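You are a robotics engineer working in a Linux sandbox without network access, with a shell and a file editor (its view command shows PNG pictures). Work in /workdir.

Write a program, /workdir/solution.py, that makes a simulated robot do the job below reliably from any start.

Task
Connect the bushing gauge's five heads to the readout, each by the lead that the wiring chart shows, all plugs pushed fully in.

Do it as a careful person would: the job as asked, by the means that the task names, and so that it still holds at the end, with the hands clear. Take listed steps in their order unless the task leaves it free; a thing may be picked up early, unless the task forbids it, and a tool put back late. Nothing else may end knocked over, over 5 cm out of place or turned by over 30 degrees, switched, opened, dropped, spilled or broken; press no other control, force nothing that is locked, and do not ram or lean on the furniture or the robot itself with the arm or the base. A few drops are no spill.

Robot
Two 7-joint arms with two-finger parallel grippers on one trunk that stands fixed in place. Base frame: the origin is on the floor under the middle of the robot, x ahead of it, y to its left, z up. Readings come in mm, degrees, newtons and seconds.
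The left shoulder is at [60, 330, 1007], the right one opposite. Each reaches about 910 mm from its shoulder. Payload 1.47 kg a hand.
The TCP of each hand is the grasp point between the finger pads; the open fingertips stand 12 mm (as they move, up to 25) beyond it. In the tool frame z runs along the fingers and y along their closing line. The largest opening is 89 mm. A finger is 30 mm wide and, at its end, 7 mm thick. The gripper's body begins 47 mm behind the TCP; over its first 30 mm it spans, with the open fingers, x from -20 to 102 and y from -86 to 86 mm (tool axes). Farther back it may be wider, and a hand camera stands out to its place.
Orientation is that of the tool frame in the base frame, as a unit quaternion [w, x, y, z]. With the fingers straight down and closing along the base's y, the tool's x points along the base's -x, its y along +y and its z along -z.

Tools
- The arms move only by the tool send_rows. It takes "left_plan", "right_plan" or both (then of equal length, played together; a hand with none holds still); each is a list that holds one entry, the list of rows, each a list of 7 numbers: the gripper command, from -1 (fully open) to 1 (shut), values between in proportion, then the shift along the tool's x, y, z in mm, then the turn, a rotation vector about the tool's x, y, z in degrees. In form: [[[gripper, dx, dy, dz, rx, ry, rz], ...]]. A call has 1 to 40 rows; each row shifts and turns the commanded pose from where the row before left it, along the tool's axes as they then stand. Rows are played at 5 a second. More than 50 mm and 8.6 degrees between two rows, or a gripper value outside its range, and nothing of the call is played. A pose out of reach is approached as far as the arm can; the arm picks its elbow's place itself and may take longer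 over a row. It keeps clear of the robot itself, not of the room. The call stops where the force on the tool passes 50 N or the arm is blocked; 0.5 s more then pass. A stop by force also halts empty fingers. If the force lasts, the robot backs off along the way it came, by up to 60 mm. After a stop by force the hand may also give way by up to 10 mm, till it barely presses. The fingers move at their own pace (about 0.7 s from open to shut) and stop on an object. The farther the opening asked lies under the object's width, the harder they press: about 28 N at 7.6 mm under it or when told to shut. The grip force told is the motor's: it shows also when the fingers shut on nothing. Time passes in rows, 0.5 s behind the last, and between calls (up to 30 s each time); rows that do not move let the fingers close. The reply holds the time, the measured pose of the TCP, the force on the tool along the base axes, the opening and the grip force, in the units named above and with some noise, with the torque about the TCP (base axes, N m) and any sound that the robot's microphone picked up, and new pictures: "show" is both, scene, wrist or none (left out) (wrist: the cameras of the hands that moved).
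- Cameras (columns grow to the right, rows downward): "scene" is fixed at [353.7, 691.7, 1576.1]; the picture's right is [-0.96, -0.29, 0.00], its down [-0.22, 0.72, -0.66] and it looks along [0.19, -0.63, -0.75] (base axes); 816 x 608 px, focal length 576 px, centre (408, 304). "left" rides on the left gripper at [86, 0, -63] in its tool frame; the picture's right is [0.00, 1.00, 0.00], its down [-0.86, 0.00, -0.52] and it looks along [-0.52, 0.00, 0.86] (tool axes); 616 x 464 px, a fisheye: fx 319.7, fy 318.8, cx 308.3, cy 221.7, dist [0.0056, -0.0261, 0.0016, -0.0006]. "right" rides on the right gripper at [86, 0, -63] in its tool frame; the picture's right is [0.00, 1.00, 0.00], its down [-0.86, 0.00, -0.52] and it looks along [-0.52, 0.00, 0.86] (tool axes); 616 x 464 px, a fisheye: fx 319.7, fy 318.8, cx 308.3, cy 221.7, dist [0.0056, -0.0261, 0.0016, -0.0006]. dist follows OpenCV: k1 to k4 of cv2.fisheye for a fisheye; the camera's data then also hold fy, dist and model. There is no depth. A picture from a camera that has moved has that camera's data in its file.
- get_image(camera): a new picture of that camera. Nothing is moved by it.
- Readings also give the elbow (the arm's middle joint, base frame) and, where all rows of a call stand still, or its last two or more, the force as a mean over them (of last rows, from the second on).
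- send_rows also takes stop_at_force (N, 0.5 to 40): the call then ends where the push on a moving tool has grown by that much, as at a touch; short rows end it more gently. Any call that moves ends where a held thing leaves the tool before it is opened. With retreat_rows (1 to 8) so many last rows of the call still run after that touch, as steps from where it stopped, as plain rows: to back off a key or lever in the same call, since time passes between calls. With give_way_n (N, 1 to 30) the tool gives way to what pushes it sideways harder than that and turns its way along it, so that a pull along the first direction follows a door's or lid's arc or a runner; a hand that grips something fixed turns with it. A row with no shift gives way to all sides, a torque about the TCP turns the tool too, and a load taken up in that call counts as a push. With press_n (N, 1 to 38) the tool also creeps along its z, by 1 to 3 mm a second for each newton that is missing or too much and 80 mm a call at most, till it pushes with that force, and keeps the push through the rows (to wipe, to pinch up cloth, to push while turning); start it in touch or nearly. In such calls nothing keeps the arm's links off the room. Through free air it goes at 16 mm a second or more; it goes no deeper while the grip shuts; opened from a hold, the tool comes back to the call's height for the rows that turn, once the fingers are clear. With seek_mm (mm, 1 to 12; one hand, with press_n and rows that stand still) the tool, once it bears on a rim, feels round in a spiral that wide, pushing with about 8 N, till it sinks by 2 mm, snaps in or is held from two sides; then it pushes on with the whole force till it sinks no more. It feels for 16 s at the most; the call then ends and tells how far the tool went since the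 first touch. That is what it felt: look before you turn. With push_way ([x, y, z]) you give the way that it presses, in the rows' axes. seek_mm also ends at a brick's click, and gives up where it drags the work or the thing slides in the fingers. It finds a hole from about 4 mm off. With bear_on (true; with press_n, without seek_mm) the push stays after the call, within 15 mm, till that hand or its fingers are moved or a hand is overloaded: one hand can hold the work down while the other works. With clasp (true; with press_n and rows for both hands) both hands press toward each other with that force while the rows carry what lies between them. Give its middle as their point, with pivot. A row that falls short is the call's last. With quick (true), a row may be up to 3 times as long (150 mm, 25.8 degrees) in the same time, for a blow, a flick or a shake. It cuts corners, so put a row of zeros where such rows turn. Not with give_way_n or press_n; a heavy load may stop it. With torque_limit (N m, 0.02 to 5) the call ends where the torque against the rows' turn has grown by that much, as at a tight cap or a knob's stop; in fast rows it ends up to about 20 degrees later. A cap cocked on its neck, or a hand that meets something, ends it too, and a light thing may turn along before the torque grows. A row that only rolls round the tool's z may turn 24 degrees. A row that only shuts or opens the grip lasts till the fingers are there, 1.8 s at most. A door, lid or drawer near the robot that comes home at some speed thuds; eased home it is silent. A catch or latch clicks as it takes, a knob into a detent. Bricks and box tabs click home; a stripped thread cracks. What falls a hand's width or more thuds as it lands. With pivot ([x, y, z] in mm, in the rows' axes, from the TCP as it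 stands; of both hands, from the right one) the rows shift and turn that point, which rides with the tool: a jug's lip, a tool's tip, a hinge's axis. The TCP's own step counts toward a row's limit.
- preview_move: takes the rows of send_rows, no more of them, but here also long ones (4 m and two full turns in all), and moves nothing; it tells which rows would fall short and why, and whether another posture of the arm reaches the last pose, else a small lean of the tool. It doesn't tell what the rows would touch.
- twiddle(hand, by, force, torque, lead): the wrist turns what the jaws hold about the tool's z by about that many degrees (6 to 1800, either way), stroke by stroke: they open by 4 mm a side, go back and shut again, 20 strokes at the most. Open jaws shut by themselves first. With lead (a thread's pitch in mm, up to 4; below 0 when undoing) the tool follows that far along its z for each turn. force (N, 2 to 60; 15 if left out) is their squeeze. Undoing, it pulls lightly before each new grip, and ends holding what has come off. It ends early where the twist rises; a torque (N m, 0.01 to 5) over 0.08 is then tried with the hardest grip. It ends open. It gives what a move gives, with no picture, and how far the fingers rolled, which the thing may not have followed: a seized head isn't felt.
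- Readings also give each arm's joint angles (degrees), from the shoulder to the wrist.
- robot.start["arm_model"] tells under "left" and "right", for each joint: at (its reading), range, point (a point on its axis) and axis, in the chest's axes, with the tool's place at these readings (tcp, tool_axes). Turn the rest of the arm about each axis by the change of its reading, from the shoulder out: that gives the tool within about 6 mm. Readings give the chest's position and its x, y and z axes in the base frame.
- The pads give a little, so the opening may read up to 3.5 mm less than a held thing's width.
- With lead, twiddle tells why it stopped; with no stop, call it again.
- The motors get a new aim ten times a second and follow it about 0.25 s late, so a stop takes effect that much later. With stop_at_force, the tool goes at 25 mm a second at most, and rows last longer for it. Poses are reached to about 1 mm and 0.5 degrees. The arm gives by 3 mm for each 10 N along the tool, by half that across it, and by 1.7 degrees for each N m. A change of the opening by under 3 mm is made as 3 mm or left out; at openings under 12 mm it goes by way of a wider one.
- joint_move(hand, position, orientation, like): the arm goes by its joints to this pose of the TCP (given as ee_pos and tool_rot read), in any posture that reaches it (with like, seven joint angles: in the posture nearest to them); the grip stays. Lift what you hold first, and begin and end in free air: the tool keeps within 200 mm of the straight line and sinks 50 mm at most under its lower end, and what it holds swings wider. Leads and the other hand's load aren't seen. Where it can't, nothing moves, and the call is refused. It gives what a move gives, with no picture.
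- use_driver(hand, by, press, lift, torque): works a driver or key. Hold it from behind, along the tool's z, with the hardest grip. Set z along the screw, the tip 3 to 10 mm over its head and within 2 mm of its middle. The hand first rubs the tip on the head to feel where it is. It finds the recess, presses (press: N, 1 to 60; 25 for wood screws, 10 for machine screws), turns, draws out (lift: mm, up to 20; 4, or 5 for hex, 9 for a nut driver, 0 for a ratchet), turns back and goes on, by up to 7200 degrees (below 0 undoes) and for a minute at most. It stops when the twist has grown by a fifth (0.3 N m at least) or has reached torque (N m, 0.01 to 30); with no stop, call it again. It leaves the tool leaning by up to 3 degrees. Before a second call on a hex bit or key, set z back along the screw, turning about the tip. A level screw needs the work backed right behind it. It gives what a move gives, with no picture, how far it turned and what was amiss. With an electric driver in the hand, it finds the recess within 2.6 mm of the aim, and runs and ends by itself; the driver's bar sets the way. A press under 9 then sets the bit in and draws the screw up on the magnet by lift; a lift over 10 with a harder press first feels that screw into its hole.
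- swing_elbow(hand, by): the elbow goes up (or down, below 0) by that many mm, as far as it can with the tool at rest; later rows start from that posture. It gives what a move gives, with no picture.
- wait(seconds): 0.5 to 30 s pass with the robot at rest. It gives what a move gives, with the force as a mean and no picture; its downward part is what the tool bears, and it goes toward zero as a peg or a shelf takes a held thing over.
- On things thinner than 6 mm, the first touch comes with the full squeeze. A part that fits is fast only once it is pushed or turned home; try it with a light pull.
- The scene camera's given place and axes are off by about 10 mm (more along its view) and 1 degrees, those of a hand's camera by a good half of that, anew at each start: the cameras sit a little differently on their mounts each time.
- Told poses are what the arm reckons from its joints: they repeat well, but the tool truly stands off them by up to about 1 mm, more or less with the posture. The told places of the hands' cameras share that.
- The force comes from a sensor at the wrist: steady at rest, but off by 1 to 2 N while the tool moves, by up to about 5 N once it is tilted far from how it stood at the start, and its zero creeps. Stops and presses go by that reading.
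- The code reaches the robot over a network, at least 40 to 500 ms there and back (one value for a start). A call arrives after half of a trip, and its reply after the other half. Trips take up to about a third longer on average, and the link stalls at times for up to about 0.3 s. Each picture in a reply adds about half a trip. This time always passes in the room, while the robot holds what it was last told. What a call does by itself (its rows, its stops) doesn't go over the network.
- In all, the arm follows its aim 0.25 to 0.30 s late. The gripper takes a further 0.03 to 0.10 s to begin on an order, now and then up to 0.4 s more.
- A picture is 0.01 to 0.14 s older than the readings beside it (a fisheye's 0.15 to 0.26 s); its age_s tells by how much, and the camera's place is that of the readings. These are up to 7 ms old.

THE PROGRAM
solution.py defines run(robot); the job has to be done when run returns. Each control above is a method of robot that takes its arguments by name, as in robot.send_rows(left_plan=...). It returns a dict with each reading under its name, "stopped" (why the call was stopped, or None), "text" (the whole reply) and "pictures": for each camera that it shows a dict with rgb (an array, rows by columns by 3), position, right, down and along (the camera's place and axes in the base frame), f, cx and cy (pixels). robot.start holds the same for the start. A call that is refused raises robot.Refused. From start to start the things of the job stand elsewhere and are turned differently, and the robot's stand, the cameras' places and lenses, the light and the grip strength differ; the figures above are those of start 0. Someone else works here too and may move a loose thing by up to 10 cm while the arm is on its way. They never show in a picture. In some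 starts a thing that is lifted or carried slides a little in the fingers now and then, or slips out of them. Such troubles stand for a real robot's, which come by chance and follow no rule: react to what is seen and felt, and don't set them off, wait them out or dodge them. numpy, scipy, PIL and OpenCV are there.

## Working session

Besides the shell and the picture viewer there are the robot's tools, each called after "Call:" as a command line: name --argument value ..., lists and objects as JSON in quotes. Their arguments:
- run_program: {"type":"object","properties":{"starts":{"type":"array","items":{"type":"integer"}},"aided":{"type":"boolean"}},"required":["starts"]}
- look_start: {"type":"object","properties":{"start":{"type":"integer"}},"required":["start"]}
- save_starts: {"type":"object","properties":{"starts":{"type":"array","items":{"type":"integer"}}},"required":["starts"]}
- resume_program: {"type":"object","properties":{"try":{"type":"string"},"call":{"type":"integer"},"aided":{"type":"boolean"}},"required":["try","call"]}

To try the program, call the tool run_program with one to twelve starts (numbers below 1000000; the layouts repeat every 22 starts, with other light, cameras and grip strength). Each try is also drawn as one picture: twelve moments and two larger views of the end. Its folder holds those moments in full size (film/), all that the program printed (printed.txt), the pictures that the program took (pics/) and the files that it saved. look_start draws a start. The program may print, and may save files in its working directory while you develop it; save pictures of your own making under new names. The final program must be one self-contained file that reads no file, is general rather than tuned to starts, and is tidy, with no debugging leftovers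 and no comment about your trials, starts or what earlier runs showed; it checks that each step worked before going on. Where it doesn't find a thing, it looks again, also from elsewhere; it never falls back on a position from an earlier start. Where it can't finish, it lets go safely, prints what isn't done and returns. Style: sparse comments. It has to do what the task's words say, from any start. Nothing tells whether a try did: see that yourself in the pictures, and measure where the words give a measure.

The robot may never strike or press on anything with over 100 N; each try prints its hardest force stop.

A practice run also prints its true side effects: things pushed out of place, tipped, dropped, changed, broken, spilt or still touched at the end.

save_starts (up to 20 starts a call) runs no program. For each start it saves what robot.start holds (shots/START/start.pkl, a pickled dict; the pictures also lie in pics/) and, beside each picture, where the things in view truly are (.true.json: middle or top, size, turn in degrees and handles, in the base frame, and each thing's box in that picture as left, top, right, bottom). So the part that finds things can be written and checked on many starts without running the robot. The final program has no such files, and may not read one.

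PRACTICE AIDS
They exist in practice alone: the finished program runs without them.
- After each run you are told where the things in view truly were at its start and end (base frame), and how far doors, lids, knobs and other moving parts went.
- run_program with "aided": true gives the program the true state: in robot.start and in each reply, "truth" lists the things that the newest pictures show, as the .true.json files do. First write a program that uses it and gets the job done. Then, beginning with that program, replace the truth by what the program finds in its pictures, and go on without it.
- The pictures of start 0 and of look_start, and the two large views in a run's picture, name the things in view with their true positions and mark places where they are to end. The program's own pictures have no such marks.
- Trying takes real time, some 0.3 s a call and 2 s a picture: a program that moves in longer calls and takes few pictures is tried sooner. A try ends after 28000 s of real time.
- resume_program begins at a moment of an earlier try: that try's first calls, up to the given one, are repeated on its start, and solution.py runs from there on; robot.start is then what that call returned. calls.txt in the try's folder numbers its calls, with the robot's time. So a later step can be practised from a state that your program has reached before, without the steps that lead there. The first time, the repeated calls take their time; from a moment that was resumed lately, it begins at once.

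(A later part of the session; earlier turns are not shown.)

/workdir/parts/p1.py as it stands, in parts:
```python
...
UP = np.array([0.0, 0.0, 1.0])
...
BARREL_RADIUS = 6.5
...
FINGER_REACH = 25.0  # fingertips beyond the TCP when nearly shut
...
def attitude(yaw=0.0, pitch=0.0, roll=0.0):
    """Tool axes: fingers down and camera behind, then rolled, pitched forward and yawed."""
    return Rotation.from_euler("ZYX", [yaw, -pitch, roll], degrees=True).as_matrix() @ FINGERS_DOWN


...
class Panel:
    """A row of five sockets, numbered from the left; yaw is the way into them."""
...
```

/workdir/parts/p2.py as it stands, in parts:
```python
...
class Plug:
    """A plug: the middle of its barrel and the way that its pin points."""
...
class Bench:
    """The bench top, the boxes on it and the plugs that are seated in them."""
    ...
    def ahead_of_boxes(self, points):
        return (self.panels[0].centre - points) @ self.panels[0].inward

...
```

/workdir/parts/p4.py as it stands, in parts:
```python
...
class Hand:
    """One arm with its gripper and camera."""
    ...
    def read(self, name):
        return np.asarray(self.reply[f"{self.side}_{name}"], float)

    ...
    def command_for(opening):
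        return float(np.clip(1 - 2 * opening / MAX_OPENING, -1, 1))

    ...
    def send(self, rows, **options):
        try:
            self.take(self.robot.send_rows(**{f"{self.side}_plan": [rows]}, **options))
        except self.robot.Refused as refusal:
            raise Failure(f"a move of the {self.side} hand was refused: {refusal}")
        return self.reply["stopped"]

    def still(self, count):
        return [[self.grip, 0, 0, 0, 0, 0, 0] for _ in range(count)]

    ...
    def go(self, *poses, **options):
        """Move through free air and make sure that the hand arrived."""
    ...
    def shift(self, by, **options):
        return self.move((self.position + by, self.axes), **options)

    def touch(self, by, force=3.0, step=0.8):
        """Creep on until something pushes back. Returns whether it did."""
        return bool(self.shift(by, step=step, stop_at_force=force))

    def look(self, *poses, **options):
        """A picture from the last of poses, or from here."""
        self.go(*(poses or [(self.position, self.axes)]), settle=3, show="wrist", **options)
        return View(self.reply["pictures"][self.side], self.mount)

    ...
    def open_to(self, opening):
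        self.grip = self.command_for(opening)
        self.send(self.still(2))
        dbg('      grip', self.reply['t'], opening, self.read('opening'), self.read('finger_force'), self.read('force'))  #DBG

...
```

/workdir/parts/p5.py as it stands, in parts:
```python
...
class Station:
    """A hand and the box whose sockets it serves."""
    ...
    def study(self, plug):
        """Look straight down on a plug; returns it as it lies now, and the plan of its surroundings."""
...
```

```bash
cd /workdir && cat parts/p5.py; cat parts/p3.py; cat build.py check.py off.py
```

```text
# ---------------------------------------------------------------- the job

def first_success(action, choices):
    """Try action on each of choices until it works."""
    for choice in choices[:-1]:
        try:
            return action(choice)
        except Failure as failure:
            dbg('   FAILED', failure)  #DBG
            continue
    return action(choices[-1])


class Station:
    """A hand and the box whose sockets it serves."""

    # out from the box, outward along it, up; yaw, pitch
    CALIBRATION_VIEWS = ((185, 0, 75, 0, 36), (190, 70, 100, 0, 22), (140, 0, 170, 0, 0),
                         (145, -130, 100, 42, 22), (115, -115, 150, 70, 0))
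    OVERVIEWS = ((220, 70, 260), (150, 220, 240), (170, -110, 240), (90, 0, 240))
    CARRY_HEIGHT = 85.0
    TRIES = 9

    def __init__(self, hand, name):
        self.hand, self.name = hand, name
        self.panel = self.words = self.bench = None
        self.sockets = {}  # by the lead's colour
        self.failures = dict.fromkeys(COLOURS, 0)
        self.held = None  # the middle of the held plug, in tool axes
        self.rest = None  # where that plug lay when it was gripped

    def point(self, out, outward, up):
        return self.panel.point(out, -self.hand.outward * outward, up)

    def outwardness(self, point):
        return (self.panel.centre - point) @ self.panel.right * self.hand.outward

    # ------------------------------------------------------------ measuring

    def locate(self, eye, accept):
        """Find the box from eye, measure its sockets and the camera's mount, and read its labels."""
        hand = self.hand
        hand.rise(BENCH_HEIGHT + 160)
        panels = [panel for panel in find_panels(hand.look(hand.camera_at(np.array(eye, float), 0, 29))) if accept(panel)]
        if not panels:
            raise Failure(f"the {self.name} was not found")
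        self.panel = panels[0]
        pictures = [hand.look(hand.camera_at(self.point(*place), self.panel.yaw + hand.outward * yaw, pitch)).picture
                    for *place, yaw, pitch in self.CALIBRATION_VIEWS]
        self.panel, hand.mount = fit_panel(pictures, self.panel)
        self.words = read_labels(View(pictures[0], hand.mount), self.panel)

    def overview(self, place):
        self.hand.reset_at(*self.hand.camera_at(self.point(*place), self.panel.yaw + 10 * self.hand.outward))
        return Plan(self.hand.look(), self.bench, self.point(90, place[1], 0), self.panel.yaw, 720, 320, 1.0)

    def feel_bench(self, place):
        """Touch the bench where it is bare, to learn its height as this arm reckons it."""
        hand, bench = self.hand, self.bench
        plan = self.overview(place)
        room = ndimage.distance_transform_edt(np.pad(plan.seen & (plan.others(None) < 0.5), 1))[1:-1, 1:-1] * plan.step
        cost = np.linalg.norm(plan.points - self.point(120, 120, 0), axis=2) + 20 * (35 - room).clip(0)
        cost[bench.ahead_of_boxes(plan.points) < 80] = np.inf
        spot = Plug(None, plan.points[np.unravel_index(cost.argmin(), cost.shape)], self.panel.yaw + 90 * hand.outward)
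        grasp = Grasp(spot, offset=0)
        hand.grip = hand.command_for(WIDE)
        hand.go(grasp.pose(100), grasp.pose(25))
        hand.move(grasp.pose(9), step=5, stop_at_force=5)
        touched = hand.touch(-16 * UP)
        height = hand.position[2] - FINGER_REACH
        hand.rise(bench.height + 80)
        dbg('   bench', round(bench.height, 1), round(height, 1), spot.centre.round())  #DBG
        if not touched or abs(height - bench.height) > 4:
            raise Failure("the bench was not felt where it was seen")
        bench.height = height
        self.panel = Panel([*self.panel.centre[:2], height + SOCKET_HEIGHT], self.panel.yaw)

    def home(self, colour):
        """A plug as it stands when it is fully in this colour's socket."""
        return Plug(colour, self.panel.sockets[self.sockets[colour]] - BARREL_HALF * self.panel.inward, self.panel.yaw)

    def pending(self):
        return [colour for colour in self.sockets if (self.name, colour) not in self.bench.seated]

    def inspect(self):
        """Look at the sockets; returns how far each colour's plug stands out of its socket, if it is there."""
        gaps = {}
        for outward in (0, 50, -50):
            self.hand.reset_at(*self.hand.camera_at(self.point(70, outward, 225), self.panel.yaw + 10 * self.hand.outward))
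            plan = Plan(self.hand.look(), self.bench, self.point(55, 0, 0), self.panel.yaw, 260, 110, 0.6,
                        level=self.panel.centre[2])
            for colour in set(self.sockets) - set(gaps):
                home = self.home(colour)
                plug = plan.fit(lambda x: Plug(colour, home.centre - x[0] * home.axis + x[1] * self.panel.right, home.yaw),
                                [1, 0], blurs=(4.0, 2.0, 0.8))
                dbg('    inspect', colour, plug and (np.round(home.local(plug.centre), 1), round(plug.misfit, 2)))  #DBG
                if plug and abs(home.local(plug.centre)[1]) < 4 and -12 < home.local(plug.centre)[0] < 4:
                    gaps[colour] = -home.local(plug.centre)[0]
            if all(colour in gaps for colour in self.sockets if colour not in self.pending()):
                break
        return gaps

    # ------------------------------------------------------------ finding

    def loose_plugs(self, plan, colours):
        """This side's plug of each colour, as far as the plan shows them."""
        found = {}
        for colour in colours:
            plugs = plan.plugs(colour)[:2]
            if len(plugs) == 1 and not any(seated.colour == colour for seated in self.bench.seated.values()):
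                points_inward = plugs[0].axis @ self.panel.right * self.hand.outward > 0
                if points_inward and self.outwardness(plugs[0].centre) < -125:
                    continue
            if plugs:
                found[colour] = max(plugs, key=lambda plug: self.outwardness(plug.centre))
        return found

    def next_colour(self, plugs):
        """The lead to go first, so that seated leads cover as few loose plugs as may be."""
        def harm(first, later):
            socket, centre = self.outwardness(self.home(first).centre), plugs[later].centre
            beside, ahead = self.outwardness(centre) - socket, self.bench.ahead_of_boxes(centre)
            cost = 0.2 * (socket > self.outwardness(self.home(later).centre))
            if ahead < 75 and abs(beside) < 50:
                return cost + (4 if ahead < 45 else 1.5)
            return cost + 1.0 * (beside < 45) + 0.15 * (ahead < 45 or ahead > self.bench.FRONT - 45)

        return min(itertools.permutations(plugs),
                   key=lambda order: sum(harm(*pair) for pair in itertools.combinations(order, 2)))[0]

    def plan_over(self, centre, yaw):
        hand, bench = self.hand, self.bench
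        ahead = bench.ahead_of_boxes(centre)
        eye = centre - self.panel.inward * (np.clip(ahead, 45, 190) - ahead) + 205 * UP
        yaw = hand.outward * np.clip(hand.outward * hand.reachable_yaw(yaw), 70, 130)
        return Plan(hand.look(hand.camera_at(eye, yaw)), bench, centre, 0, 300, 300, 0.8)

    def study(self, plug):
        """Look straight down on a plug; returns it as it lies now, and the plan of its surroundings."""
        for _ in range(3):
            plan = self.plan_over(plug.centre, plug.yaw)
            found = min(plan.plugs(plug.colour), key=lambda p: np.linalg.norm(p.centre - plug.centre), default=None)
            if found is None:
                break
            if np.linalg.norm(found.centre - plug.centre) < 30:
                return found, plan
            plug = found
        raise Failure(f"the {plug.colour} plug is not where it was seen")

    def close_up(self, view, plug):
        """The plug as a picture from close by shows it; unchanged if it is hidden from there."""
        plan = Plan(view, self.bench, plug.centre, plug.yaw, 120, 140, 0.5)
        barrel = plug.outline(view.position, plan.rays, BARREL_RADIUS, -BARREL_HALF, BARREL_HALF) > 0
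        if (plan.seen & (plan.others(plug.colour) < 0.5))[barrel].mean() < 0.6:
            dbg('    close hidden')  #DBG
            return plug
        found = plan.refit(plug, blurs=(4.0, 2.0, 0.8))
        dbg('    close', found and (np.round(plug.local(found.centre), 1), round(wrap(found.yaw - plug.yaw), 1), round(found.misfit, 2)))  #DBG
        if found is None:
            raise Failure(f"the {plug.colour} plug is no longer there")
        return found

    # ------------------------------------------------------------ picking up

    def grip(self, grasp):
        """Lower the open fingers and shut them. Returns how far short of the grasp they stopped."""
        hand = self.hand
        if hand.move(grasp.pose(6), step=5, stop_at_force=5):
            raise Failure("the fingers met something on their way down")
        short = 0.0
        if hand.move(grasp.pose(0 if grasp.raised == grasp.tips > 0 else -4), step=0.8, stop_at_force=3):
            short = float((grasp.position - hand.position) @ grasp.axes[:, 2])
            if short > 6:
                raise Failure("the fingers landed on something")
            # the lower of two leaning fingers lifts as they shut, so the hand follows it down
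            hand.shift((1.5 if abs(grasp.lean) > 12 else -0.5) * grasp.axes[:, 2], settle=0)
        hand.open_to(0)
        dbg('    grip short', round(short, 1), hand.read('opening'), hand.read('force'))  #DBG
        self.held = hand.axes.T @ (grasp.plug.centre - hand.position)
        return short

    def holds_barrel(self):
        return 11.5 < self.hand.read("opening") < 14.5

    def carried_to(self, centre, axes):
        """The pose that brings the middle of the held plug to centre."""
        return centre - axes @ self.held, axes

    def held_at(self, height=None):
        centre = self.hand.position + self.hand.axes @ self.held
        return centre if height is None else np.array([*centre[:2], self.bench.height + height])

    def pick_up(self, plug, plan):
        """Take a plug in a firm, level grip. Returns False if there is no room for the fingers."""
        hand, clutter = self.hand, Clutter(plan, plug)
        grasp = choose_grasp(clutter, plug, self.bench)
        if grasp is None:
            return False
        hand.grip = hand.command_for(grasp.opening)
        seen = self.close_up(hand.look(grasp.pose(100), grasp.pose(40)), plug)
        along, across = plug.local(seen.centre)
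        if np.hypot(along, across) > 7 or abs(wrap(seen.yaw - plug.yaw)) > 12:
            raise Failure(f"the {plug.colour} plug has moved")
        plug = Plug(plug.colour, seen.centre - 0.5 * along * plug.axis, seen.yaw)
        grasp = grasp.on(plug)
        hand.go(grasp.pose(22))
        short = self.grip(grasp)
        if not 4 < hand.read("opening") < 22:
            raise Failure(f"the fingers missed the {plug.colour} plug")
        if grasp.firm and short < 2 and abs(along) < 3 and self.holds_barrel():
            self.rest = plug
            return True
        if abs(grasp.lean) > 17:
            hand.shift(-16 * unit(grasp.axes[:, 2] * [1, 1, 0]) + 2.5 * UP, step=4)
        self.regrip(clear_spot(clutter, plug, self.bench, 90 * hand.outward))
        return True

    def lay_down(self, spot, height):
        """Carry the held plug at that height to a spot, set it down and open the fingers."""
        hand, axes = self.hand, attitude(spot.yaw)
        over = np.array([*spot.centre[:2], self.bench.height + height])
        hand.go(self.carried_to(self.held_at(height), hand.axes), self.carried_to(over, hand.axes),
                self.carried_to(over, axes), self.carried_to(spot.centre + 8 * UP, axes), step=12)
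        hand.touch(-14 * UP, force=2.5)
        hand.shift(0.6 * UP, settle=0)
        hand.open_to(WIDE)

    def regrip(self, spot):
        """Lay the held plug on a clear spot and take it again, deep between upright fingers."""
        dbg('   regrip at', spot.centre.round(1), round(spot.yaw))  #DBG
        self.lay_down(spot, 26)
        along, _ = spot.local(self.close_up(self.hand.look(), spot).centre)
        plug = Plug(spot.colour, spot.centre + along * spot.axis, spot.yaw)
        if self.grip(Grasp(plug)) > 2 or not self.holds_barrel():
            raise Failure(f"the grip on the {spot.colour} plug is not firm")
        self.rest = plug

    def tug(self, colour, end, plan):
        """Draw a lead's loose end into the open by its cord."""
        hand, bench = self.hand, self.bench
        grasp = choose_pinch(plan, colour, end, bench)
        pull = -50 * grasp.plug.axis
        pull -= self.panel.inward * np.clip(130 - bench.ahead_of_boxes(grasp.plug.centre + pull), -90, 90)
        dbg('   tug', colour, end.round(), grasp.plug.centre.round(), round(grasp.plug.yaw), pull.round())  #DBG
        hand.grip = hand.command_for(grasp.opening)
        hand.go(grasp.pose(100), grasp.pose(22))
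        self.grip(grasp)
        if 2 < hand.read("opening") < 7:
            hand.move((hand.position + 14 * UP, hand.axes), (hand.position + 14 * UP + pull, hand.axes),
                      (hand.position + 6 * UP + pull, hand.axes), step=5, stop_at_force=6)
        self.let_go()

    # ------------------------------------------------------------ plugging in

    def before(self, home, short, up=0.0):
        """The pose that holds the plug that far short of home."""
        return self.carried_to(home.centre - short * home.axis + up * UP, attitude(home.yaw))

    def short_of(self, home):
        return float((home.centre - self.held_at()) @ home.axis)

    def plug_in(self, home):
        hand, pin = self.hand, PIN_END - BARREL_HALF
        hand.go(self.carried_to(self.held_at(self.CARRY_HEIGHT), hand.axes),
                self.before(home, pin + 25, self.CARRY_HEIGHT - SOCKET_HEIGHT), step=20)
        view = hand.look(self.before(home, pin + 14, 12), self.before(home, pin + 7), step=10)
        dbg('    standoff', self.held.round(1))  #DBG
        if not self.holds_barrel():
            raise Failure(f"the {home.colour} plug has slid in the fingers")
        hand.move(self.before(home, -4), step=0.8, stop_at_force=4)
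        self.push_home(home)

    def push_home(self, home):
        """Push the held plug, whose pin is at the socket, until it snaps in; then let go of it."""
        hand, first, snapped = self.hand, self.short_of(home), False
        dbg('    first touch', round(first, 1), (hand.position - self.before(home, 0)[0])[1:].round(1))  #DBG
        for force in (12, 22, 30):
            hand.touch((10 + force / 2.6) * home.axis, force=force, step=1.0)
            snapped |= "snap" in hand.reply["text"]
            dbg('    push', force, round(first - self.short_of(home), 1), (hand.position - self.before(home, 0)[0])[1:].round(1), hand.read('force'), snapped)  #DBG
            if force == 12 and not snapped and first - self.short_of(home) < 1.5 and first > 5:
                hand.send(hand.still(3), press_n=12, seek_mm=5, push_way=[-1, 0, 0])
                snapped |= "snap" in hand.reply["text"]
                dbg('    seek', round(first - self.short_of(home), 1), (hand.position - self.before(home, 0)[0])[1:].round(1), snapped, str(hand.reply['stopped'])[:80])  #DBG
                if not snapped and first - self.short_of(home) < 2:
                    break
            elif snapped:
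                break
        if not snapped:
            hand.shift(-22 * home.axis, step=3)
            raise Failure(f"the {home.colour} plug did not snap in")
        self.rest = None
        self.bench.seated[self.name, home.colour] = home
        hand.open_to(WIDE)
        hand.shift(60 * UP, step=15)

    def let_go(self):
        """Set down whatever the hand holds, and back away."""
        hand = self.hand
        if self.rest and hand.read("opening") > 4 and self.held_at()[2] > self.bench.height + 20:
            rest, self.rest = self.rest, None
            self.lay_down(rest, self.CARRY_HEIGHT)
        self.rest = None
        if hand.read("opening") < NARROW - 2:
            hand.open_to(NARROW)
        hand.shift(-50 * hand.axes[:, 2], step=15)

    def connect_next(self):
        """Plug in one more lead, or make it easier to get at."""
        pending = [colour for colour in self.pending() if self.failures[colour] < self.TRIES]
        least = min(self.failures[colour] // 3 for colour in pending)
        pending = [colour for colour in pending if self.failures[colour] // 3 == least]
        plugs = {}
        for place in self.OVERVIEWS:
            plugs = {**self.loose_plugs(self.overview(place), set(pending) - set(plugs)), **plugs}
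            if len(plugs) == len(pending):
                break
        if not plugs:
            for colour in pending:
                self.failures[colour] += 3
            raise Failure(f"no loose plug is in sight: {pending}")
        colour = self.next_colour(plugs)
        dbg('==', self.name, colour, self.hand.reply['t'], self.hand.read('joint angles'), 'missing', set(pending) - set(plugs))  #DBG
        self.failures[colour] += 1
        plug, plan = self.study(plugs[colour])
        if self.failures[colour] % 3 and self.pick_up(plug, plan):
            self.plug_in(self.home(colour))
        else:
            self.tug(colour, plug.centre, plan)

    def connect_all(self):
        while any(self.failures[colour] < self.TRIES for colour in self.pending()):
            try:
                self.connect_next()
            except Failure as failure:
                dbg('   FAILED', failure)  #DBG
                print(self.name, failure)  #DBG
                self.let_go()
        self.inspect()
        self.hand.park()


def run(robot):
    gauge, readout = Station(Hand(robot, "left"), "gauge"), Station(Hand(robot, "right"), "readout")
    left, right = gauge.hand, readout.hand
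    right.park()
    left.park()
    first_success(lambda eye: gauge.locate(eye, lambda panel: panel.centre[1] > 50),
                  [(370, 200, 930), (400, 280, 920), (400, 120, 920)])
    left.park()
    first_success(lambda place: readout.locate(gauge.panel.point(*place), lambda panel: gauge.outwardness(panel.centre) < -240),
                  [(260, 310, 140), (210, 360, 130), (220, 270, 120)])
    right.rise(1000)
    wiring = first_success(lambda view: read_chart(right.look(right.camera_at(readout.panel.point(*view[:3]), readout.panel.yaw, view[3])), gauge.words, readout.words),
                           [(40, -60, 240, 42), (100, -30, 260, 42), (200, -60, 270, 45)])
    right.park()
    seated = {}
    for k, station in enumerate((gauge, readout)):
        station.bench = Bench([gauge.panel, readout.panel], station.panel.centre[2] - SOCKET_HEIGHT, seated)
        station.sockets = {colour: sockets[k] for colour, sockets in wiring.items()}
        first_success(station.feel_bench, station.OVERVIEWS)
        station.connect_all()
        print(station.name, "left:", station.pending())


# ---------------------------------------------------------------- wiring chart

def lettering(grey):
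    """Darkness of the ink on a light ground."""
    return (1 - grey / np.percentile(grey, 85).clip(1)).astype(np.float32)


def read_labels(view, panel):
    """Pictures of the words above the five sockets, cut to their extent."""
    words = []
    for socket in panel.sockets:
        ink = lettering(view.sample(grid(socket + 20 * UP, panel.right, -UP, 41, 12.5, 0.25)).mean(2))
        rows, columns = np.nonzero(ink > 0.45 * ink.max())
        words.append(ink[max(rows.min() - 3, 0):rows.max() + 4, max(columns.min() - 3, 0):columns.max() + 4])
    return words


def chart_bars(rgb):
    """Left and right ends of the four vividly coloured leads drawn on the chart, top one first."""
    grey = rgb.min(2)
    paper = np.median(rgb[grey >= np.percentile(grey, 92)], axis=0)
    hue, saturation, value = cv2.split(cv2.cvtColor((rgb / paper).astype(np.float32), cv2.COLOR_RGB2HSV))
    candidates = []
    for colour, (low, high) in HUES.items():
        mask = ((hue - low) % 360 <= (high - low) % 360) & (saturation * value > 0.17) & (saturation > 0.25)
        labels, count = ndimage.label(cv2.morphologyEx(mask.astype(np.uint8), cv2.MORPH_OPEN, disc(1)))
        bars = []
        for k in np.argsort(-np.bincount(labels.ravel())[1:])[:6]:
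            pixels = np.argwhere(labels == k + 1)[:, ::-1]
            if len(pixels) < 200:
                break
            middle, way = pixels.mean(0), np.linalg.eigh(np.cov(pixels.T))[1][:, 1]
            way = way * np.sign(way[0])
            ends = np.percentile((pixels - middle) @ way, [0.3, 99.7])
            if way[0] > 0.85 and (ends[1] - ends[0]) ** 2 > 6 * len(pixels):
                bars.append((colour, middle + ends[:, None] * way))
        candidates.append(bars)

    def scatter(bars):
        ends = np.array([bar for _, bar in bars])
        return ends[..., 0].std(0).sum() / np.ptp(ends[..., 0], axis=1).mean()

    best = min(itertools.product(*candidates), key=scatter, default=None)
    if best is None or scatter(best) > 0.3:
        raise Failure("the wiring chart was not seen")
    return sorted(best, key=lambda bar: bar[1][:, 1].mean())


def likeness(word, field):
    """The best correlation of a label's word, at any size, with a field of the chart."""
    def at(width, height):
        sized = cv2.resize(word, (width, height), interpolation=cv2.INTER_AREA)
        return cv2.matchTemplate(field, sized, cv2.TM_CCOEFF_NORMED).max(), width, height

    _, width, height = max(at(w, h) for w in range(48, 110, 3) for h in (18, 21, 24, 27))
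    return max(at(width + w, height + h) for w in range(-2, 3) for h in range(-2, 3))[0]


def assign(words, fields):
    """Which label each field names, how well they match, and the lead over the next best choice."""
    scores = np.array([[likeness(word, field) for word in words] for field in fields])
    orders = np.array(list(itertools.permutations(range(5))))
    totals = scores[range(5), orders].sum(1)
    second, first = np.argsort(totals)[-2:]
    return orders[first], totals[first] / 5, totals[first] - totals[second]


def read_chart(view, gauge_words, readout_words):
    """For each lead's colour, the numbers of its gauge socket and its readout socket."""
    right, down, along = view.axes.T
    rgb = view.sample(grid(view.position + 500 * along, -right, -down, 900, 800, 1.0))
    bars = chart_bars(rgb)
    ends = np.concatenate([bar for _, bar in bars])
    readings = []
    for white in range(5):
        colours = [colour for colour, _ in bars]
        colours.insert(white, "white")
        places = np.array([[x, 20.0 + 40 * row] for row in range(5) if row != white for x in (125, 345)])
        flatten = cv2.findHomography(ends, places)[0]
        if flatten is None or np.abs(cv2.perspectiveTransform(ends[None], flatten) - places).max() > 5:
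            continue
        sheet = cv2.GaussianBlur(cv2.warpPerspective(rgb.mean(2), flatten, (470, 200)), (0, 0), 1.0)
        heads, channels = (assign(words, [lettering(sheet[40 * row:40 * row + 40, x:x + 128]) for row in range(5)])
                           for words, x in ((gauge_words, 0), (readout_words, 342)))
        dbg('   chart', colours, heads, channels)  #DBG
        if min(heads[1], channels[1]) > 0.65 and min(heads[2], channels[2]) > 0.04:
            readings.append((heads[1] + channels[1], dict(zip(colours, zip(heads[0].tolist(), channels[0].tolist())))))
    if not readings:
        raise Failure("the wiring chart could not be read")
    return max(readings, key=lambda reading: reading[0])[1]
import sys
names=[a for a in sys.argv[1:] if not a.startswith('-')]
s=''.join(open(f'parts/{n}.py').read() for n in names)
if '-c' in sys.argv: s=''.join(l for l in s.splitlines(True) if '#DBG' not in l)
open('lib.py' if '-l' in sys.argv else 'solution.py','w').write(s)
import sys,glob,re
for d in sys.argv[1:]:
    print('#####',d)
    for l in open(d+'/log.txt'):
        if not re.match(r'      (mv|grip|jm|[a-z]+ \[)',l): print(l.rstrip().replace('np.float64','').replace('np.float32','').replace('array','')[:200])
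from geo import load
import lib,glob,json,time,re,sys,os
from lib import *
from mont import mont
lib.dbg=lambda *a:0
def setup(d):
    fits=[np.array(re.sub(r'\s+',' ',m).split(),float) for m in re.findall(r'fit \[(.*?)\]',open(d+'/log.txt').read(),re.S)]
    f={'left':[x for x in fits if x[7]>50][-1],'right':[x for x in fits if x[7]<50][-1]}
    return f,Bench([Panel(f[k][6:9],f[k][9]) for k in f],740.3,{})
def pic_at(d,t):
    best=None
    for l in open(d+'/calls.txt'):
        m=re.match(r'\s*(\d+)\D.*?([\d.]+) s',l)
    return best
def shares(P):
    o=sum(P.shares[c][...,None]*np.array(k) for c,k in zip(COLOURS,[(0,0,255),(0,255,255),(0,255,0),(255,0,0),(255,255,255)]))
    return [P.rgb[...,::-1].astype('uint8'),(o+40*~P.seen[...,None]).clip(0,255).astype('uint8')]
```

```bash
cd /workdir && cat t4.py; python t4.py; ls runs; ls runs/014_start0 runs/014_start0/film; ls shots/0
```

```text
import json,numpy as np
for s in range(22):
    T={}
    for c in ('scene','left','right'):
        for t in json.load(open(f'shots/{s}/pics/000_{c}.true.json'))['things']:
            T[(t['name'],tuple(np.round(t['centre'])))]=t
    b=[k[1] for k in T if 'bushing' in k[0]]
    P=sorted([(k[0][0],int(k[1][0]),int(k[1][1])) for k in T if 'plug' in k[0]],key=lambda p:-p[2])
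    print(s,(int(b[0][0]-88),int(b[0][1])) if b else None,' '.join(f'{a}({x},{y})' for a,x,y in P))
0 None r(586,458) w(647,386) g(576,336) b(625,268) y(667,236) r(488,-123) w(658,-204) g(554,-253) b(590,-320) y(670,-353)
1 (640, 260) r(468,452) b(559,438) g(472,354) y(606,314) w(523,309) r(434,-136) b(566,-149) g(482,-231) w(435,-262) y(521,-268)
2 (640, 110) w(573,316) y(615,230) g(492,227) b(588,223) r(432,175) w(543,-269) g(426,-358) y(618,-360) b(568,-365) r(531,-404)
3 None g(545,299) r(466,266) b(640,252) w(542,162) y(583,142) g(530,-290) r(475,-324) b(615,-335) w(490,-425) y(685,-438)
4 (590, 260) b(544,434) w(477,423) r(388,400) g(441,323) y(563,292) b(524,-155) w(470,-166) r(378,-190) g(431,-266) y(534,-297)
5 None b(608,363) w(562,321) g(509,286) r(538,209) y(584,206) b(651,-225) w(579,-268) g(490,-303) r(561,-380) y(641,-381)
6 (690, 260) w(653,521) r(530,482) y(579,340) g(476,308) b(609,265) w(656,-69) r(577,-105) y(606,-241) g(651,-242) b(688,-312)
7 (640, 260) y(659,452) r(478,446) w(527,366) b(507,341) g(488,324) y(629,-116) r(446,-142) b(614,-221) w(548,-224) g(469,-264)
8 None r(558,423) g(508,361) w(579,357) b(638,333) y(598,330) r(469,-154) g(506,-228) w(567,-232) b(642,-256) y(598,-260)
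9 (590, 260) r(432,463) b(563,459) w(491,393) y(510,302) g(561,275) r(398,-126) b(513,-129) w(475,-195) y(381,-273) g(517,-313)
10 (640, 110) w(563,286) g(474,252) r(426,242) b(603,152) y(484,96) w(512,-297) g(608,-317) r(442,-348) b(553,-435) y(461,-493)
11 (640, 310) r(436,509) b(604,456) g(538,454) y(551,359) w(507,357) r(420,-80) g(477,-133) b(593,-134) y(501,-229) w(457,-230)
12 None r(529,317) w(590,270) b(640,232) g(530,168) y(594,134) r(478,-270) w(578,-320) b(650,-358) g(526,-422) y(688,-447)
13 None r(516,415) w(601,413) b(681,380) g(573,301) y(609,259) w(573,-172) r(473,-173) b(614,-206) g(547,-277) y(596,-330)
14 (640, 160) w(612,397) r(425,308) b(563,262) g(483,224) y(556,182) w(606,-192) r(445,-281) b(583,-327) g(460,-365) y(511,-405)
15 None r(558,372) b(662,338) g(526,295) y(649,219) w(625,198) r(545,-213) b(659,-252) g(575,-289) y(577,-366) w(644,-385)
16 None y(700,419) b(649,363) r(484,269) g(519,252) w(563,239) y(611,-161) b(665,-224) r(602,-294) g(539,-331) w(501,-337)
17 None b(685,423) w(495,369) g(557,315) y(602,250) r(492,247) b(680,-165) w(567,-188) g(516,-267) r(551,-316) y(666,-337)
18 None w(675,341) g(537,251) y(598,229) r(483,208) b(653,136) w(544,-221) g(563,-337) y(582,-357) r(487,-381) b(563,-445)
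19 (590, 210) w(438,398) b(508,362) g(405,296) r(373,293) y(507,279) w(465,-192) b(559,-225) g(410,-293) r(373,-297) y(495,-311)
20 None w(492,370) r(447,352) g(594,337) y(534,234) b(625,168) w(520,-219) g(558,-226) r(438,-237) y(617,-348) b(521,-408)
21 None w(554,446) b(640,378) g(506,375) r(474,364) y(576,306) w(609,-138) g(556,-210) b(618,-211) r(474,-226) y(524,-279)
003_start0
004_start0
005_start0
006_start0
007_start0
008_start0
009_start0
009_start1
009_start10
009_start15
009_start2
009_start4
010_start4
011_start11
012_start1
013_start0
013_start10
013_start2
013_start9
014_start0
014_start10
014_start19
014_start9
runs/014_start0:
calls.txt
film
film.png
log.txt
pics
printed.txt
solution.py

runs/014_start0/film:
00_0s.png
01_26s.png
02_55s.png
03_93s.png
04_119s.png
05_152s.png
06_190s.png
07_236s.png
08_295s.png
09_409s.png
10_507s.png
11_603s.png
pics
start.pkl
```

View /workdir/start0/pics/000_scene.png

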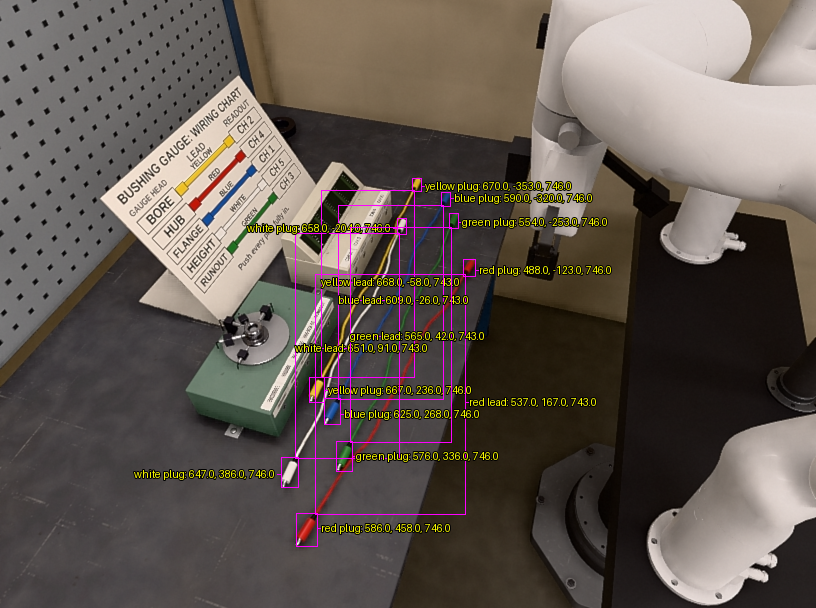

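```bash
cd /workdir && python check.py runs/014_start9 | head -70; sed -n 1,60p runs/014_start9/calls.txt | cut -c1-150; cat parts/x1.py; cat mont.py
```

```text
##### runs/014_start9
   row 1.2 [585.7 258.1 785.9] -1.7
   fit [  0.28  -0.71   7.51   0.11   0.66  -0.91 590.53 260.95 780.48  -0.14] [5, 4, 5, 5, 5] 0.1 0.43
   row 1.2 [595.7 -63.8 767.6] 0.4
   fit [  4.68   6.38  -9.79  -0.06  -0.09   0.22 588.85 -59.38 778.88   0.13] [5, 5, 5, 5, 5] 0.24 1.09
   chart ['yellow', 'red', 'blue', 'white', 'green'] (([0, 1, 2, 3, 4]), (0.8550552), (0.43909073)) (([1, 3, 0, 4, 2]), (0.7978406), (0.06914139))
   bench 740.0 740.3 [475. 448. 746.]
== gauge green 70.3 [ -90.9   61.6  115.5  125.4  -52.5   91.9 -128.5] missing set()
   grasp [561.5 277.  746.8] 86 cost 4.6 off -8.0 lean -20.0 18.0 4.6
    close (([-0.2,  0.3]), (-0.0), 0.03)
    grip short 3.3 0.0 [-0.4  0.5  8.9]
   FAILED the fingers missed the green plug
== gauge green 92.7 [ -91.7   60.4  115.4  125.5  -51.5   90.8 -129.2] missing set()
   grasp [562.9 276.7 746.8] 85 cost 4.5 off -8.0 lean -20.0 18.0 4.6
    close (([ 0.3, -0.3]), (-0.2), 0.03)
    grip short 3.3 0.0 [0.  0.4 1.7]
   FAILED the fingers missed the green plug
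== gauge green 115.1 [ -91.7   60.3  115.4  125.6  -51.6   90.8 -129.1] missing set()
   FAILED the green cord cannot be pinched
== gauge white 125.3 [ -91.3   61.1  115.5  125.6  -52.3   91.3 -128.8] missing set()
   grasp [490.7 395.7 746.8] 88 cost 0.0 off -8.0 lean 0.0 22.0 0.0
    close (([0.2, 0.3]), (0.6), 0.12)
    grip short 0.2 12.9 [-0.1  0.2  0.2]
    standoff [-7.8  0.3 18.7]
    first touch 5.9 [ 0.3 -0.4]
    push 12 2.9 [ 0.1 -0.3] [ 0.2 -0.2  0. ] False
    push 22 8.0 [-0.2 -0.8] [ 0.3 -0.1 -1.1] True
== gauge yellow 163.3 [ -91.2   60.8  115.4  125.4  -52.    91.4 -128.8] missing set()
   grasp [508.4 304.3 746.8] 79 cost 0.0 off -8.0 lean 0.0 22.0 0.0
    close (([-0.1, -0.3]), (0.0), 0.02)
    grip short 0.1 12.9 [0.4 0.2 0.1]
    standoff [-7.2  0.6 18.6]
    first touch 7.3 [0.1 0. ]
    push 12 3.2 [ 0.3 -0.1] [-0.4  0.6 -0.2] False
    push 22 8.3 [ 0.4 -0.8] [ 0.1 -0.1 -0.5] True
== gauge blue 199.7 [ -91.2   60.7  115.4  125.5  -52.1   91.3 -128.7] missing set()
   grasp [563.7 461.7 746.8] 85 cost 0.1 off -8.0 lean -5.0 22.0 0.0
    close (([-0.3,  0.1]), (0.3), 0.04)
    grip short -0.1 12.9 [0.3 0.1 0.6]
    standoff [-8.2 -0.2 19.8]
    first touch 7.4 [-0.6 -0.2]
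    push 12 3.3 [-0.7 -0.3] [-0.5 -0.2 -0.3] False
    push 22 8.3 [-0.6 -0.9] [ 0.2  0.  -1. ] True
== gauge red 238.1 [ -91.1   61.3  115.4  125.4  -52.3   91.7 -128.5] missing set()
   grasp [432.4 464.8 746.8] 86 cost 0.0 off -8.0 lean 0.0 22.0 0.0
    close (([0.1, 0.9]), (0.1), 0.04)
    grip short 0.1 12.9 [0.2 0.5 0.4]
    standoff [-7.6 -0.1 18.6]
    first touch 6.7 [-0.5 -0.5]
    push 12 3.7 [-0.5 -0.5] [ 0.1 -0.3 -0.4] False
    push 22 8.5 [-0.7 -0.9] [-0.3  0.2 -0.2] True
== gauge green 276.1 [ -91.4   61.2  115.6  125.6  -52.3   91.4 -128.6] missing set()
   FAILED the green cord cannot be pinched
== gauge green 286.1 [ -91.1   61.1  115.3  125.3  -52.1   91.5 -128.8] missing set()
   FAILED the green cord cannot be pinched
== gauge green 296.1 [ -91.3   61.2  115.4  125.5  -52.2   91.4 -128.8] missing set()
   FAILED the green cord cannot be pinched
== gauge green 305.9 [ -91.3   61.   115.5  125.6  -52.3   91.3 -128.5] missing set()
   FAILED the green cord cannot be pinched
== gauge green 315.9 [ -91.2   60.7  115.3  125.4  -52.1   91.4 -128.7] missing set()
   FAILED the green cord cannot be pinched
== gauge green 325.8 [ -91.    61.7  115.6  125.6  -52.7   91.8 -128.2] missing set()
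   FAILED the green cord cannot be pinched
    inspect blue (([0.6, 0.7]), 0.23)
    inspect yellow (([ 0.5, -0. ]), 0.03)
    inspect white (([1. , 0.7]), 0.03)
    inspect red (([0.5, 0.6]), 0.02)
    inspect green None
   bench 738.4 739.8 [ 446. -142.  745.]
== readout blue 356.4 [ -68.3   35.2  107.2  120.7  -34.8   74.3 -116.9] missing set()
1 3.3 s joint_move
2 7.3 s joint_move
3 10.1 s send_rows
4 12.4 s send_rows
5 14.0 s send_rows
6 15.9 s send_rows
7 18.9 s send_rows
8 21.6 s send_rows
9 24.8 s send_rows
10 26.6 s joint_move
11 29.6 s send_rows
12 31.9 s send_rows
13 33.5 s send_rows
14 35.4 s send_rows
15 38.4 s send_rows
16 41.0 s send_rows
17 44.6 s send_rows
18 48.6 s send_rows
19 53.2 s joint_move
20 54.2 s joint_move
21 55.6 s send_rows
22 59.3 s send_rows
23 60.9 s send_rows
24 64.1 s send_rows
25 65.3 s send_rows
26 66.9 s send_rows
27 68.9 s joint_move
28 70.3 s send_rows
29 74.2 s send_rows
30 77.0 s send_rows
31 78.2 s send_rows
32 79.8 s send_rows
33 82.0 s send_rows
34 82.8 s send_rows
35 84.0 s send_rows
36 85.7 s send_rows
37 87.3 s send_rows
38 88.9 s send_rows
39 91.3 s joint_move
40 92.7 s send_rows
41 96.6 s send_rows
42 99.5 s send_rows
43 100.7 s send_rows
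44 102.3 s send_rows
45 104.4 s send_rows
46 105.2 s send_rows
47 106.8 s send_rows
48 108.2 s send_rows
49 109.8 s send_rows
50 111.3 s send_rows
51 113.7 s joint_move
52 115.1 s send_rows
53 119.1 s send_rows
54 120.9 s send_rows
55 121.9 s send_rows
56 123.9 s joint_move
57 125.3 s send_rows
58 129.1 s send_rows
59 131.7 s send_rows
60 132.9 s send_rows

def run(robot):
    L=Hand(robot,'left');R=Hand(robot,'right')
    for h in (R,L):
        q=Rotation.from_matrix(attitude(30*h.outward)).as_quat()
        h.reply=robot.joint_move(hand=h.side,position=[520,330*h.outward,980],orientation=np.roll(q,1).tolist(),like=[-25,-2,25,117,1,65,-151])
        h.position,h.axes=h.measured()
        print(h.reply['t'],h.position,h.read('joint angles'),h.read('elbow'),h.reply['stopped'])
    def g(h,p,*a,**k):
        ok=h.move((np.array(p,float),attitude(*a)),**k);print(p,a,ok,h.measured()[0],h.read('joint angles'),h.read('elbow'),h.read('opening'))
    L.grip=L.command_for(20)
    g(L,[550,456,800],90);g(L,[560,400,830],0);g(L,[608,400,800],0);g(L,[560,400,830],0);g(L,[608,220,800],0);g(L,[430,500,800],90);g(L,[608,400,800],0)
    for w in (20,0):
      L.open_to(w)
      for roll in (0,10,20,30):
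        z=748+25*np.cos(np.radians(roll))+17*np.sin(np.radians(roll))
        g(L,[560,300,z],90,0,-roll)
        L.move((np.array([640,300,z]),attitude(90,0,-roll)),step=5,stop_at_force=3)
        P,A=L.measured();print('  w',w,'roll',roll,'tip',(P+25*A[:,2]).round(1),A[:,2].round(2),L.read('torque'))
        g(L,[560,300,z],90,0,-roll)
    g(L,[520,330,980],30)
    g(R,[590,-134,800],-90);g(R,[608,80,800],0);g(R,[420,-80,800],-90);g(R,[608,-100,800],0);g(R,[460,-490,800],-90);g(R,[608,-300,800],0)
import sys, cv2, numpy as np
def mont(ims, cols, path, scale=1):
    h=max(i.shape[0] for i in ims); w=max(i.shape[1] for i in ims)
    rows=(len(ims)+cols-1)//cols
    o=np.zeros((rows*h,cols*w,3),np.uint8)
    for k,i in enumerate(ims):
        if i.ndim==2: i=np.dstack([i]*3)
        o[k//cols*h:k//cols*h+i.shape[0],k%cols*w:k%cols*w+i.shape[1]]=i
    if scale!=1: o=cv2.resize(o,None,fx=scale,fy=scale,interpolation=cv2.INTER_CUBIC if scale>1 else cv2.INTER_AREA)
    cv2.imwrite(path,o)
if __name__=='__main__':
    mont([cv2.imread(p) for p in sys.argv[4:]],int(sys.argv[2]),sys.argv[1],float(sys.argv[3]))
```

```bash
cd /workdir && cat > parts/x2.py <<'E'

def run(robot):
    g=Station(Hand(robot,'left'),'gauge'); h=g.hand
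    h.mount=np.array([0.28,-0.71,7.51,0.11,0.66,-0.91]); g.panel=Panel([590.53,260.95,780.8],-0.14)
    g.bench=Bench([g.panel,Panel([588.85,-59.38,780],0.13)],740.3,{})
    plug=Plug('green',[561.5,277,746.8],86)
    for k in range(3):
        plug,plan=g.study(plug)
        print('plug',plug.centre.round(1),round(plug.yaw,1))
        if k==2: break
        axes=attitude(g.panel.yaw)
        ahead=g.bench.ahead_of_boxes(plug.centre)
        p=plug.centre-g.panel.inward*(max(23,ahead-8)-ahead)+(BARREL_RADIUS+FINGER_REACH)*UP
        h.grip=1
        h.go((p+80*UP,axes),(p+8*UP,axes))
        print(h.touch(-14*UP,force=3),(h.position-p).round(1),h.read('force'),h.read('torque'))
        h.look()
        if k==0:
            h.shift(-0.7*UP)
            for j in range(4):
                h.shift(-8*g.panel.inward,step=2,show='wrist')
                print((h.position-p).round(1),h.read('force'),h.read('torque'),h.reply['stopped'])
        else:
            h.shift(-32*g.panel.inward,step=2,show='wrist',press_n=4)
            print((h.position-p).round(1),h.read('force'),h.read('torque'),h.reply['stopped'])
        h.shift(60*UP,step=10)
E
python build.py p1 p2 p2b p3 p4 p5 x2
```

```text
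(no output)
```

Call:
resume_program --try "014_start9" --call 28

```text
start 9: the program ran to its end; ended at 115 s after 17 calls; force stops 0; side effects: none; picture: runs/015_start9/film.png
truly, at the start (base frame, mm): yellow lead middle [444.0, 15.0, 743.0]; yellow plug middle [510.0, 302.0, 746.0], turned 170.0 degrees; yellow plug middle [381.0, -273.0, 746.0], turned -12.0 degrees; red lead middle [415.0, 168.0, 743.0]; red plug middle [432.0, 463.0, 746.0], turned 11.0 degrees; red plug middle [398.0, -126.0, 746.0], turned 0.0 degrees; blue lead middle [539.0, 165.0, 743.0]; blue plug middle [563.0, 459.0, 746.0], turned -4.0 degrees; blue plug middle [513.0, -129.0, 746.0], turned 175.0 degrees; white lead middle [482.0, 99.0, 743.0]; white plug middle [491.0, 393.0, 746.0], turned 177.0 degrees; white plug middle [475.0, -195.0, 746.0], turned -1.0 degrees; green lead middle [538.0, -19.0, 743.0]; green plug middle [561.0, 275.0, 746.0], turned 175.0 degrees; green plug middle [517.0, -313.0, 746.0], turned -4.0 degrees; master bushing middle [678.0, 260.0, 831.0], turned -90.0 degrees
truly, at the end (base frame, mm): yellow lead middle [444.0, 15.0, 743.0]; yellow plug middle [510.0, 302.0, 746.0], turned 170.0 degrees; yellow plug middle [381.0, -273.0, 746.0], turned -12.0 degrees; red lead middle [415.0, 168.0, 743.0]; red plug middle [432.0, 463.0, 746.0], turned 11.0 degrees; red plug middle [398.0, -126.0, 746.0], turned 0.0 degrees; blue lead middle [531.0, 166.0, 743.0]; blue plug middle [562.0, 458.0, 747.0], turned -10.0 degrees; blue plug middle [514.0, -128.0, 747.0], turned 172.0 degrees; white lead middle [482.0, 99.0, 743.0]; white plug middle [491.0, 393.0, 746.0], turned 177.0 degrees; white plug middle [475.0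, -195.0, 746.0], turned -1.0 degrees; green lead middle [530.0, -20.0, 744.0]; green plug middle [541.0, 275.0, 747.0], turned -3.0 degrees; green plug middle [498.0, -313.0, 747.0], turned 174.0 degrees; master bushing middle [678.0, 260.0, 831.0], turned -90.0 degrees
plug [561.4 276.8 746.8] 85.5
True [ 1.  -0.4 -1. ] [ 0.  -0.1  0.5] [0.   0.01 0.01]
[-7.5  0.  -1.1] [0.5 0.3 2.6] [0.03 0.01 0.02] None
[-15.4  -0.5  -0.9] [0.2 0.7 3.3] [0.04 0.   0.01] None
[-23.3  -0.7  -1.4] [0.  1.  2.8] [0.03 0.01 0.02] None
[-30.6   0.   -1. ] [0.5 0.8 2.9] [ 0.04 -0.02  0.01] None
plug [547.9 277.5 746.8] 84.2
True [ 0.5  0.6 -1.3] [0.  0.2 0.4] [0.   0.01 0.01]
[-31.6   1.3  -1. ] [0.3 2.2 4.5] [0.03 0.01 0.04] None
plug [541.3 277.4 746.8] 87.5
```

```bash
cd /workdir && ls runs/015_start9/pics | head -30; python mont.py v/a.png 3 0.8 $(ls runs/015_start9/pics/*left.png | sed -n '2,3p;5p;7,10p;11,12p')
```

```text
039_left.json
039_left.png
040_left.json
040_left.png
045_left.json
045_left.png
047_left.json
047_left.png
048_left.json
048_left.png
050_left.json
050_left.png
051_left.json
051_left.png
054_left.json
054_left.png
058_left.json
058_left.png
059_left.json
059_left.png
062_left.json
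062_left.png
```

View /workdir/v/a.png

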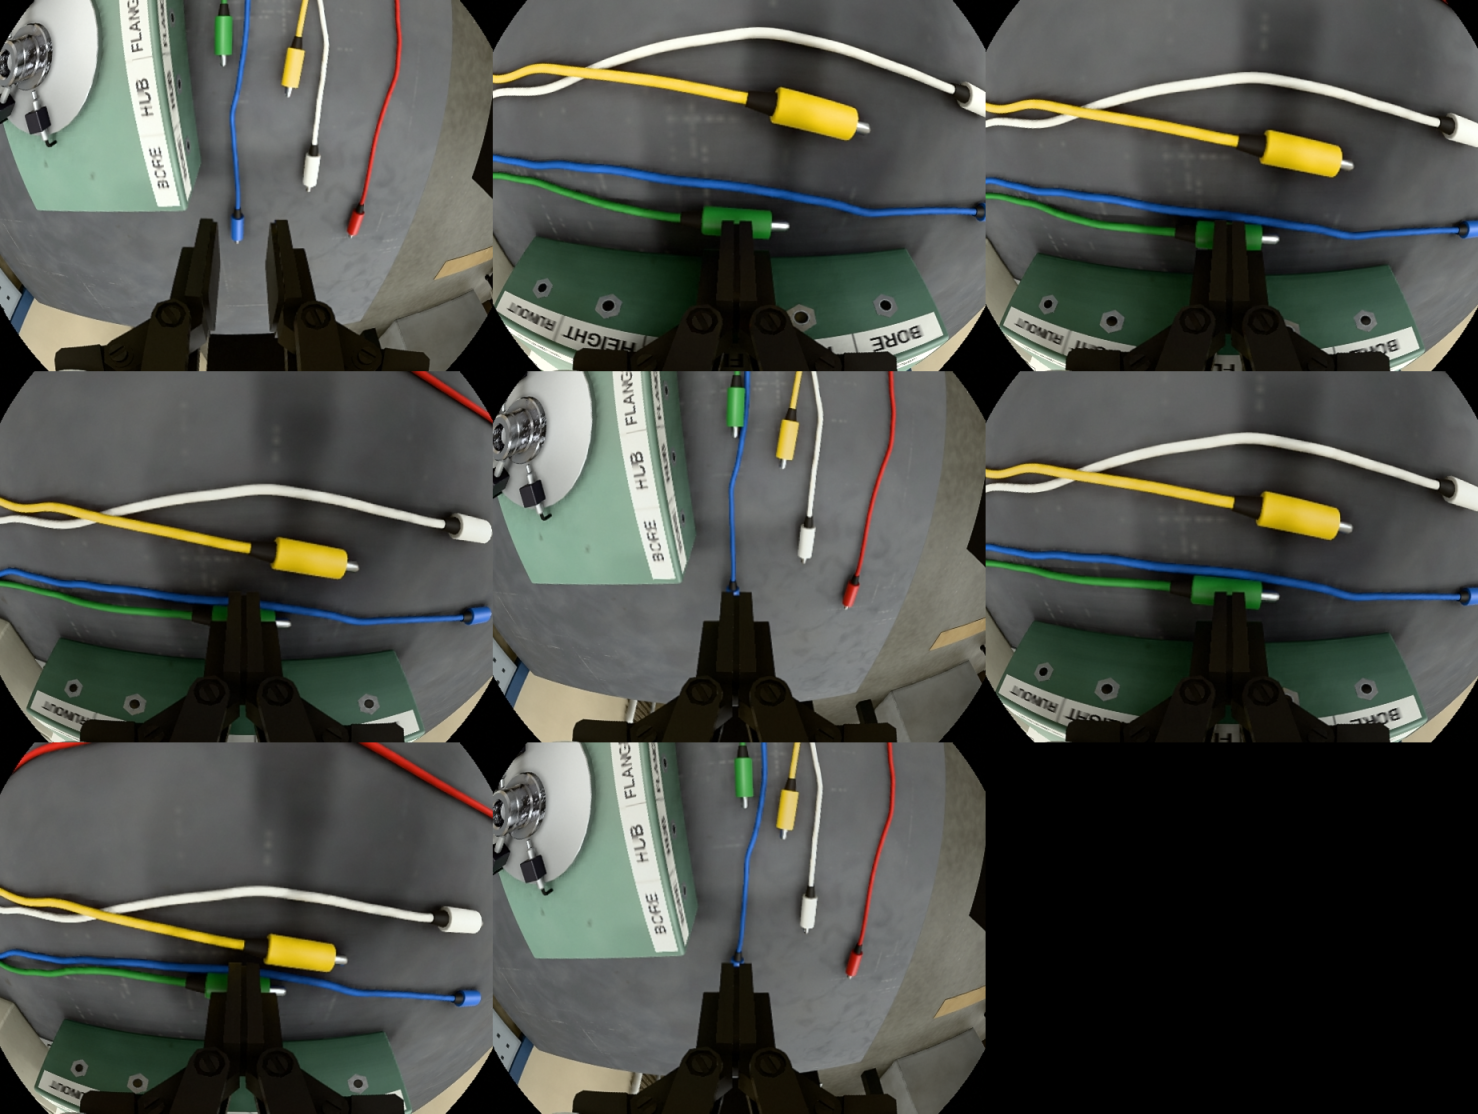

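```bash
cd /workdir && cat > parts/x2.py <<'E'

def run(robot):
    g=Station(Hand(robot,'left'),'gauge'); h=g.hand
    h.mount=np.array([0.28,-0.71,7.51,0.11,0.66,-0.91]); g.panel=Panel([590.53,260.95,780.8],-0.14)
    g.bench=Bench([g.panel,Panel([588.85,-59.38,780],0.13)],740.3,{})
    plug=Plug('green',[561.5,277,746.8],86)
    for k,(w,off) in enumerate(((40,0),(46,-1),(60,-4),(0,0))):
        plug,plan=g.study(plug)
        print('plug',plug.centre.round(1),round(plug.yaw,1))
        if k==3: break
        axes=attitude(plug.yaw-90)
        ahead=g.bench.ahead_of_boxes(plug.centre)
        p=plug.centre+off*plug.axis-g.panel.inward*(max(26,ahead)-ahead)+(BARREL_RADIUS+FINGER_REACH)*UP
        h.grip=h.command_for(w)
        h.go((p+80*UP,axes),(p+8*UP,axes))
        print(w,h.touch(-20*UP,force=2),(h.position-p).round(1),h.read('force'),h.read('torque'),h.read('opening'))
        h.look()
        h.open_to(0); h.send(h.still(2),show='wrist')
        print('shut',(h.position-p).round(1),h.read('force'),h.read('torque'),h.read('opening'))
        h.shift(25*UP,step=5,show='wrist')
        print('lift',(h.position-p).round(1),h.read('force'),h.read('torque'),h.read('opening'),h.reply['stopped'])
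        h.touch(-30*UP,force=2)
        print('down',(h.position-p).round(1),h.read('force'),h.read('torque'),h.read('opening'),h.reply['stopped'])
        h.open_to(44)
        h.shift(60*UP,step=10)
E
python build.py p1 p2 p2b p3 p4 p5 x2
```

```text
(no output)
```

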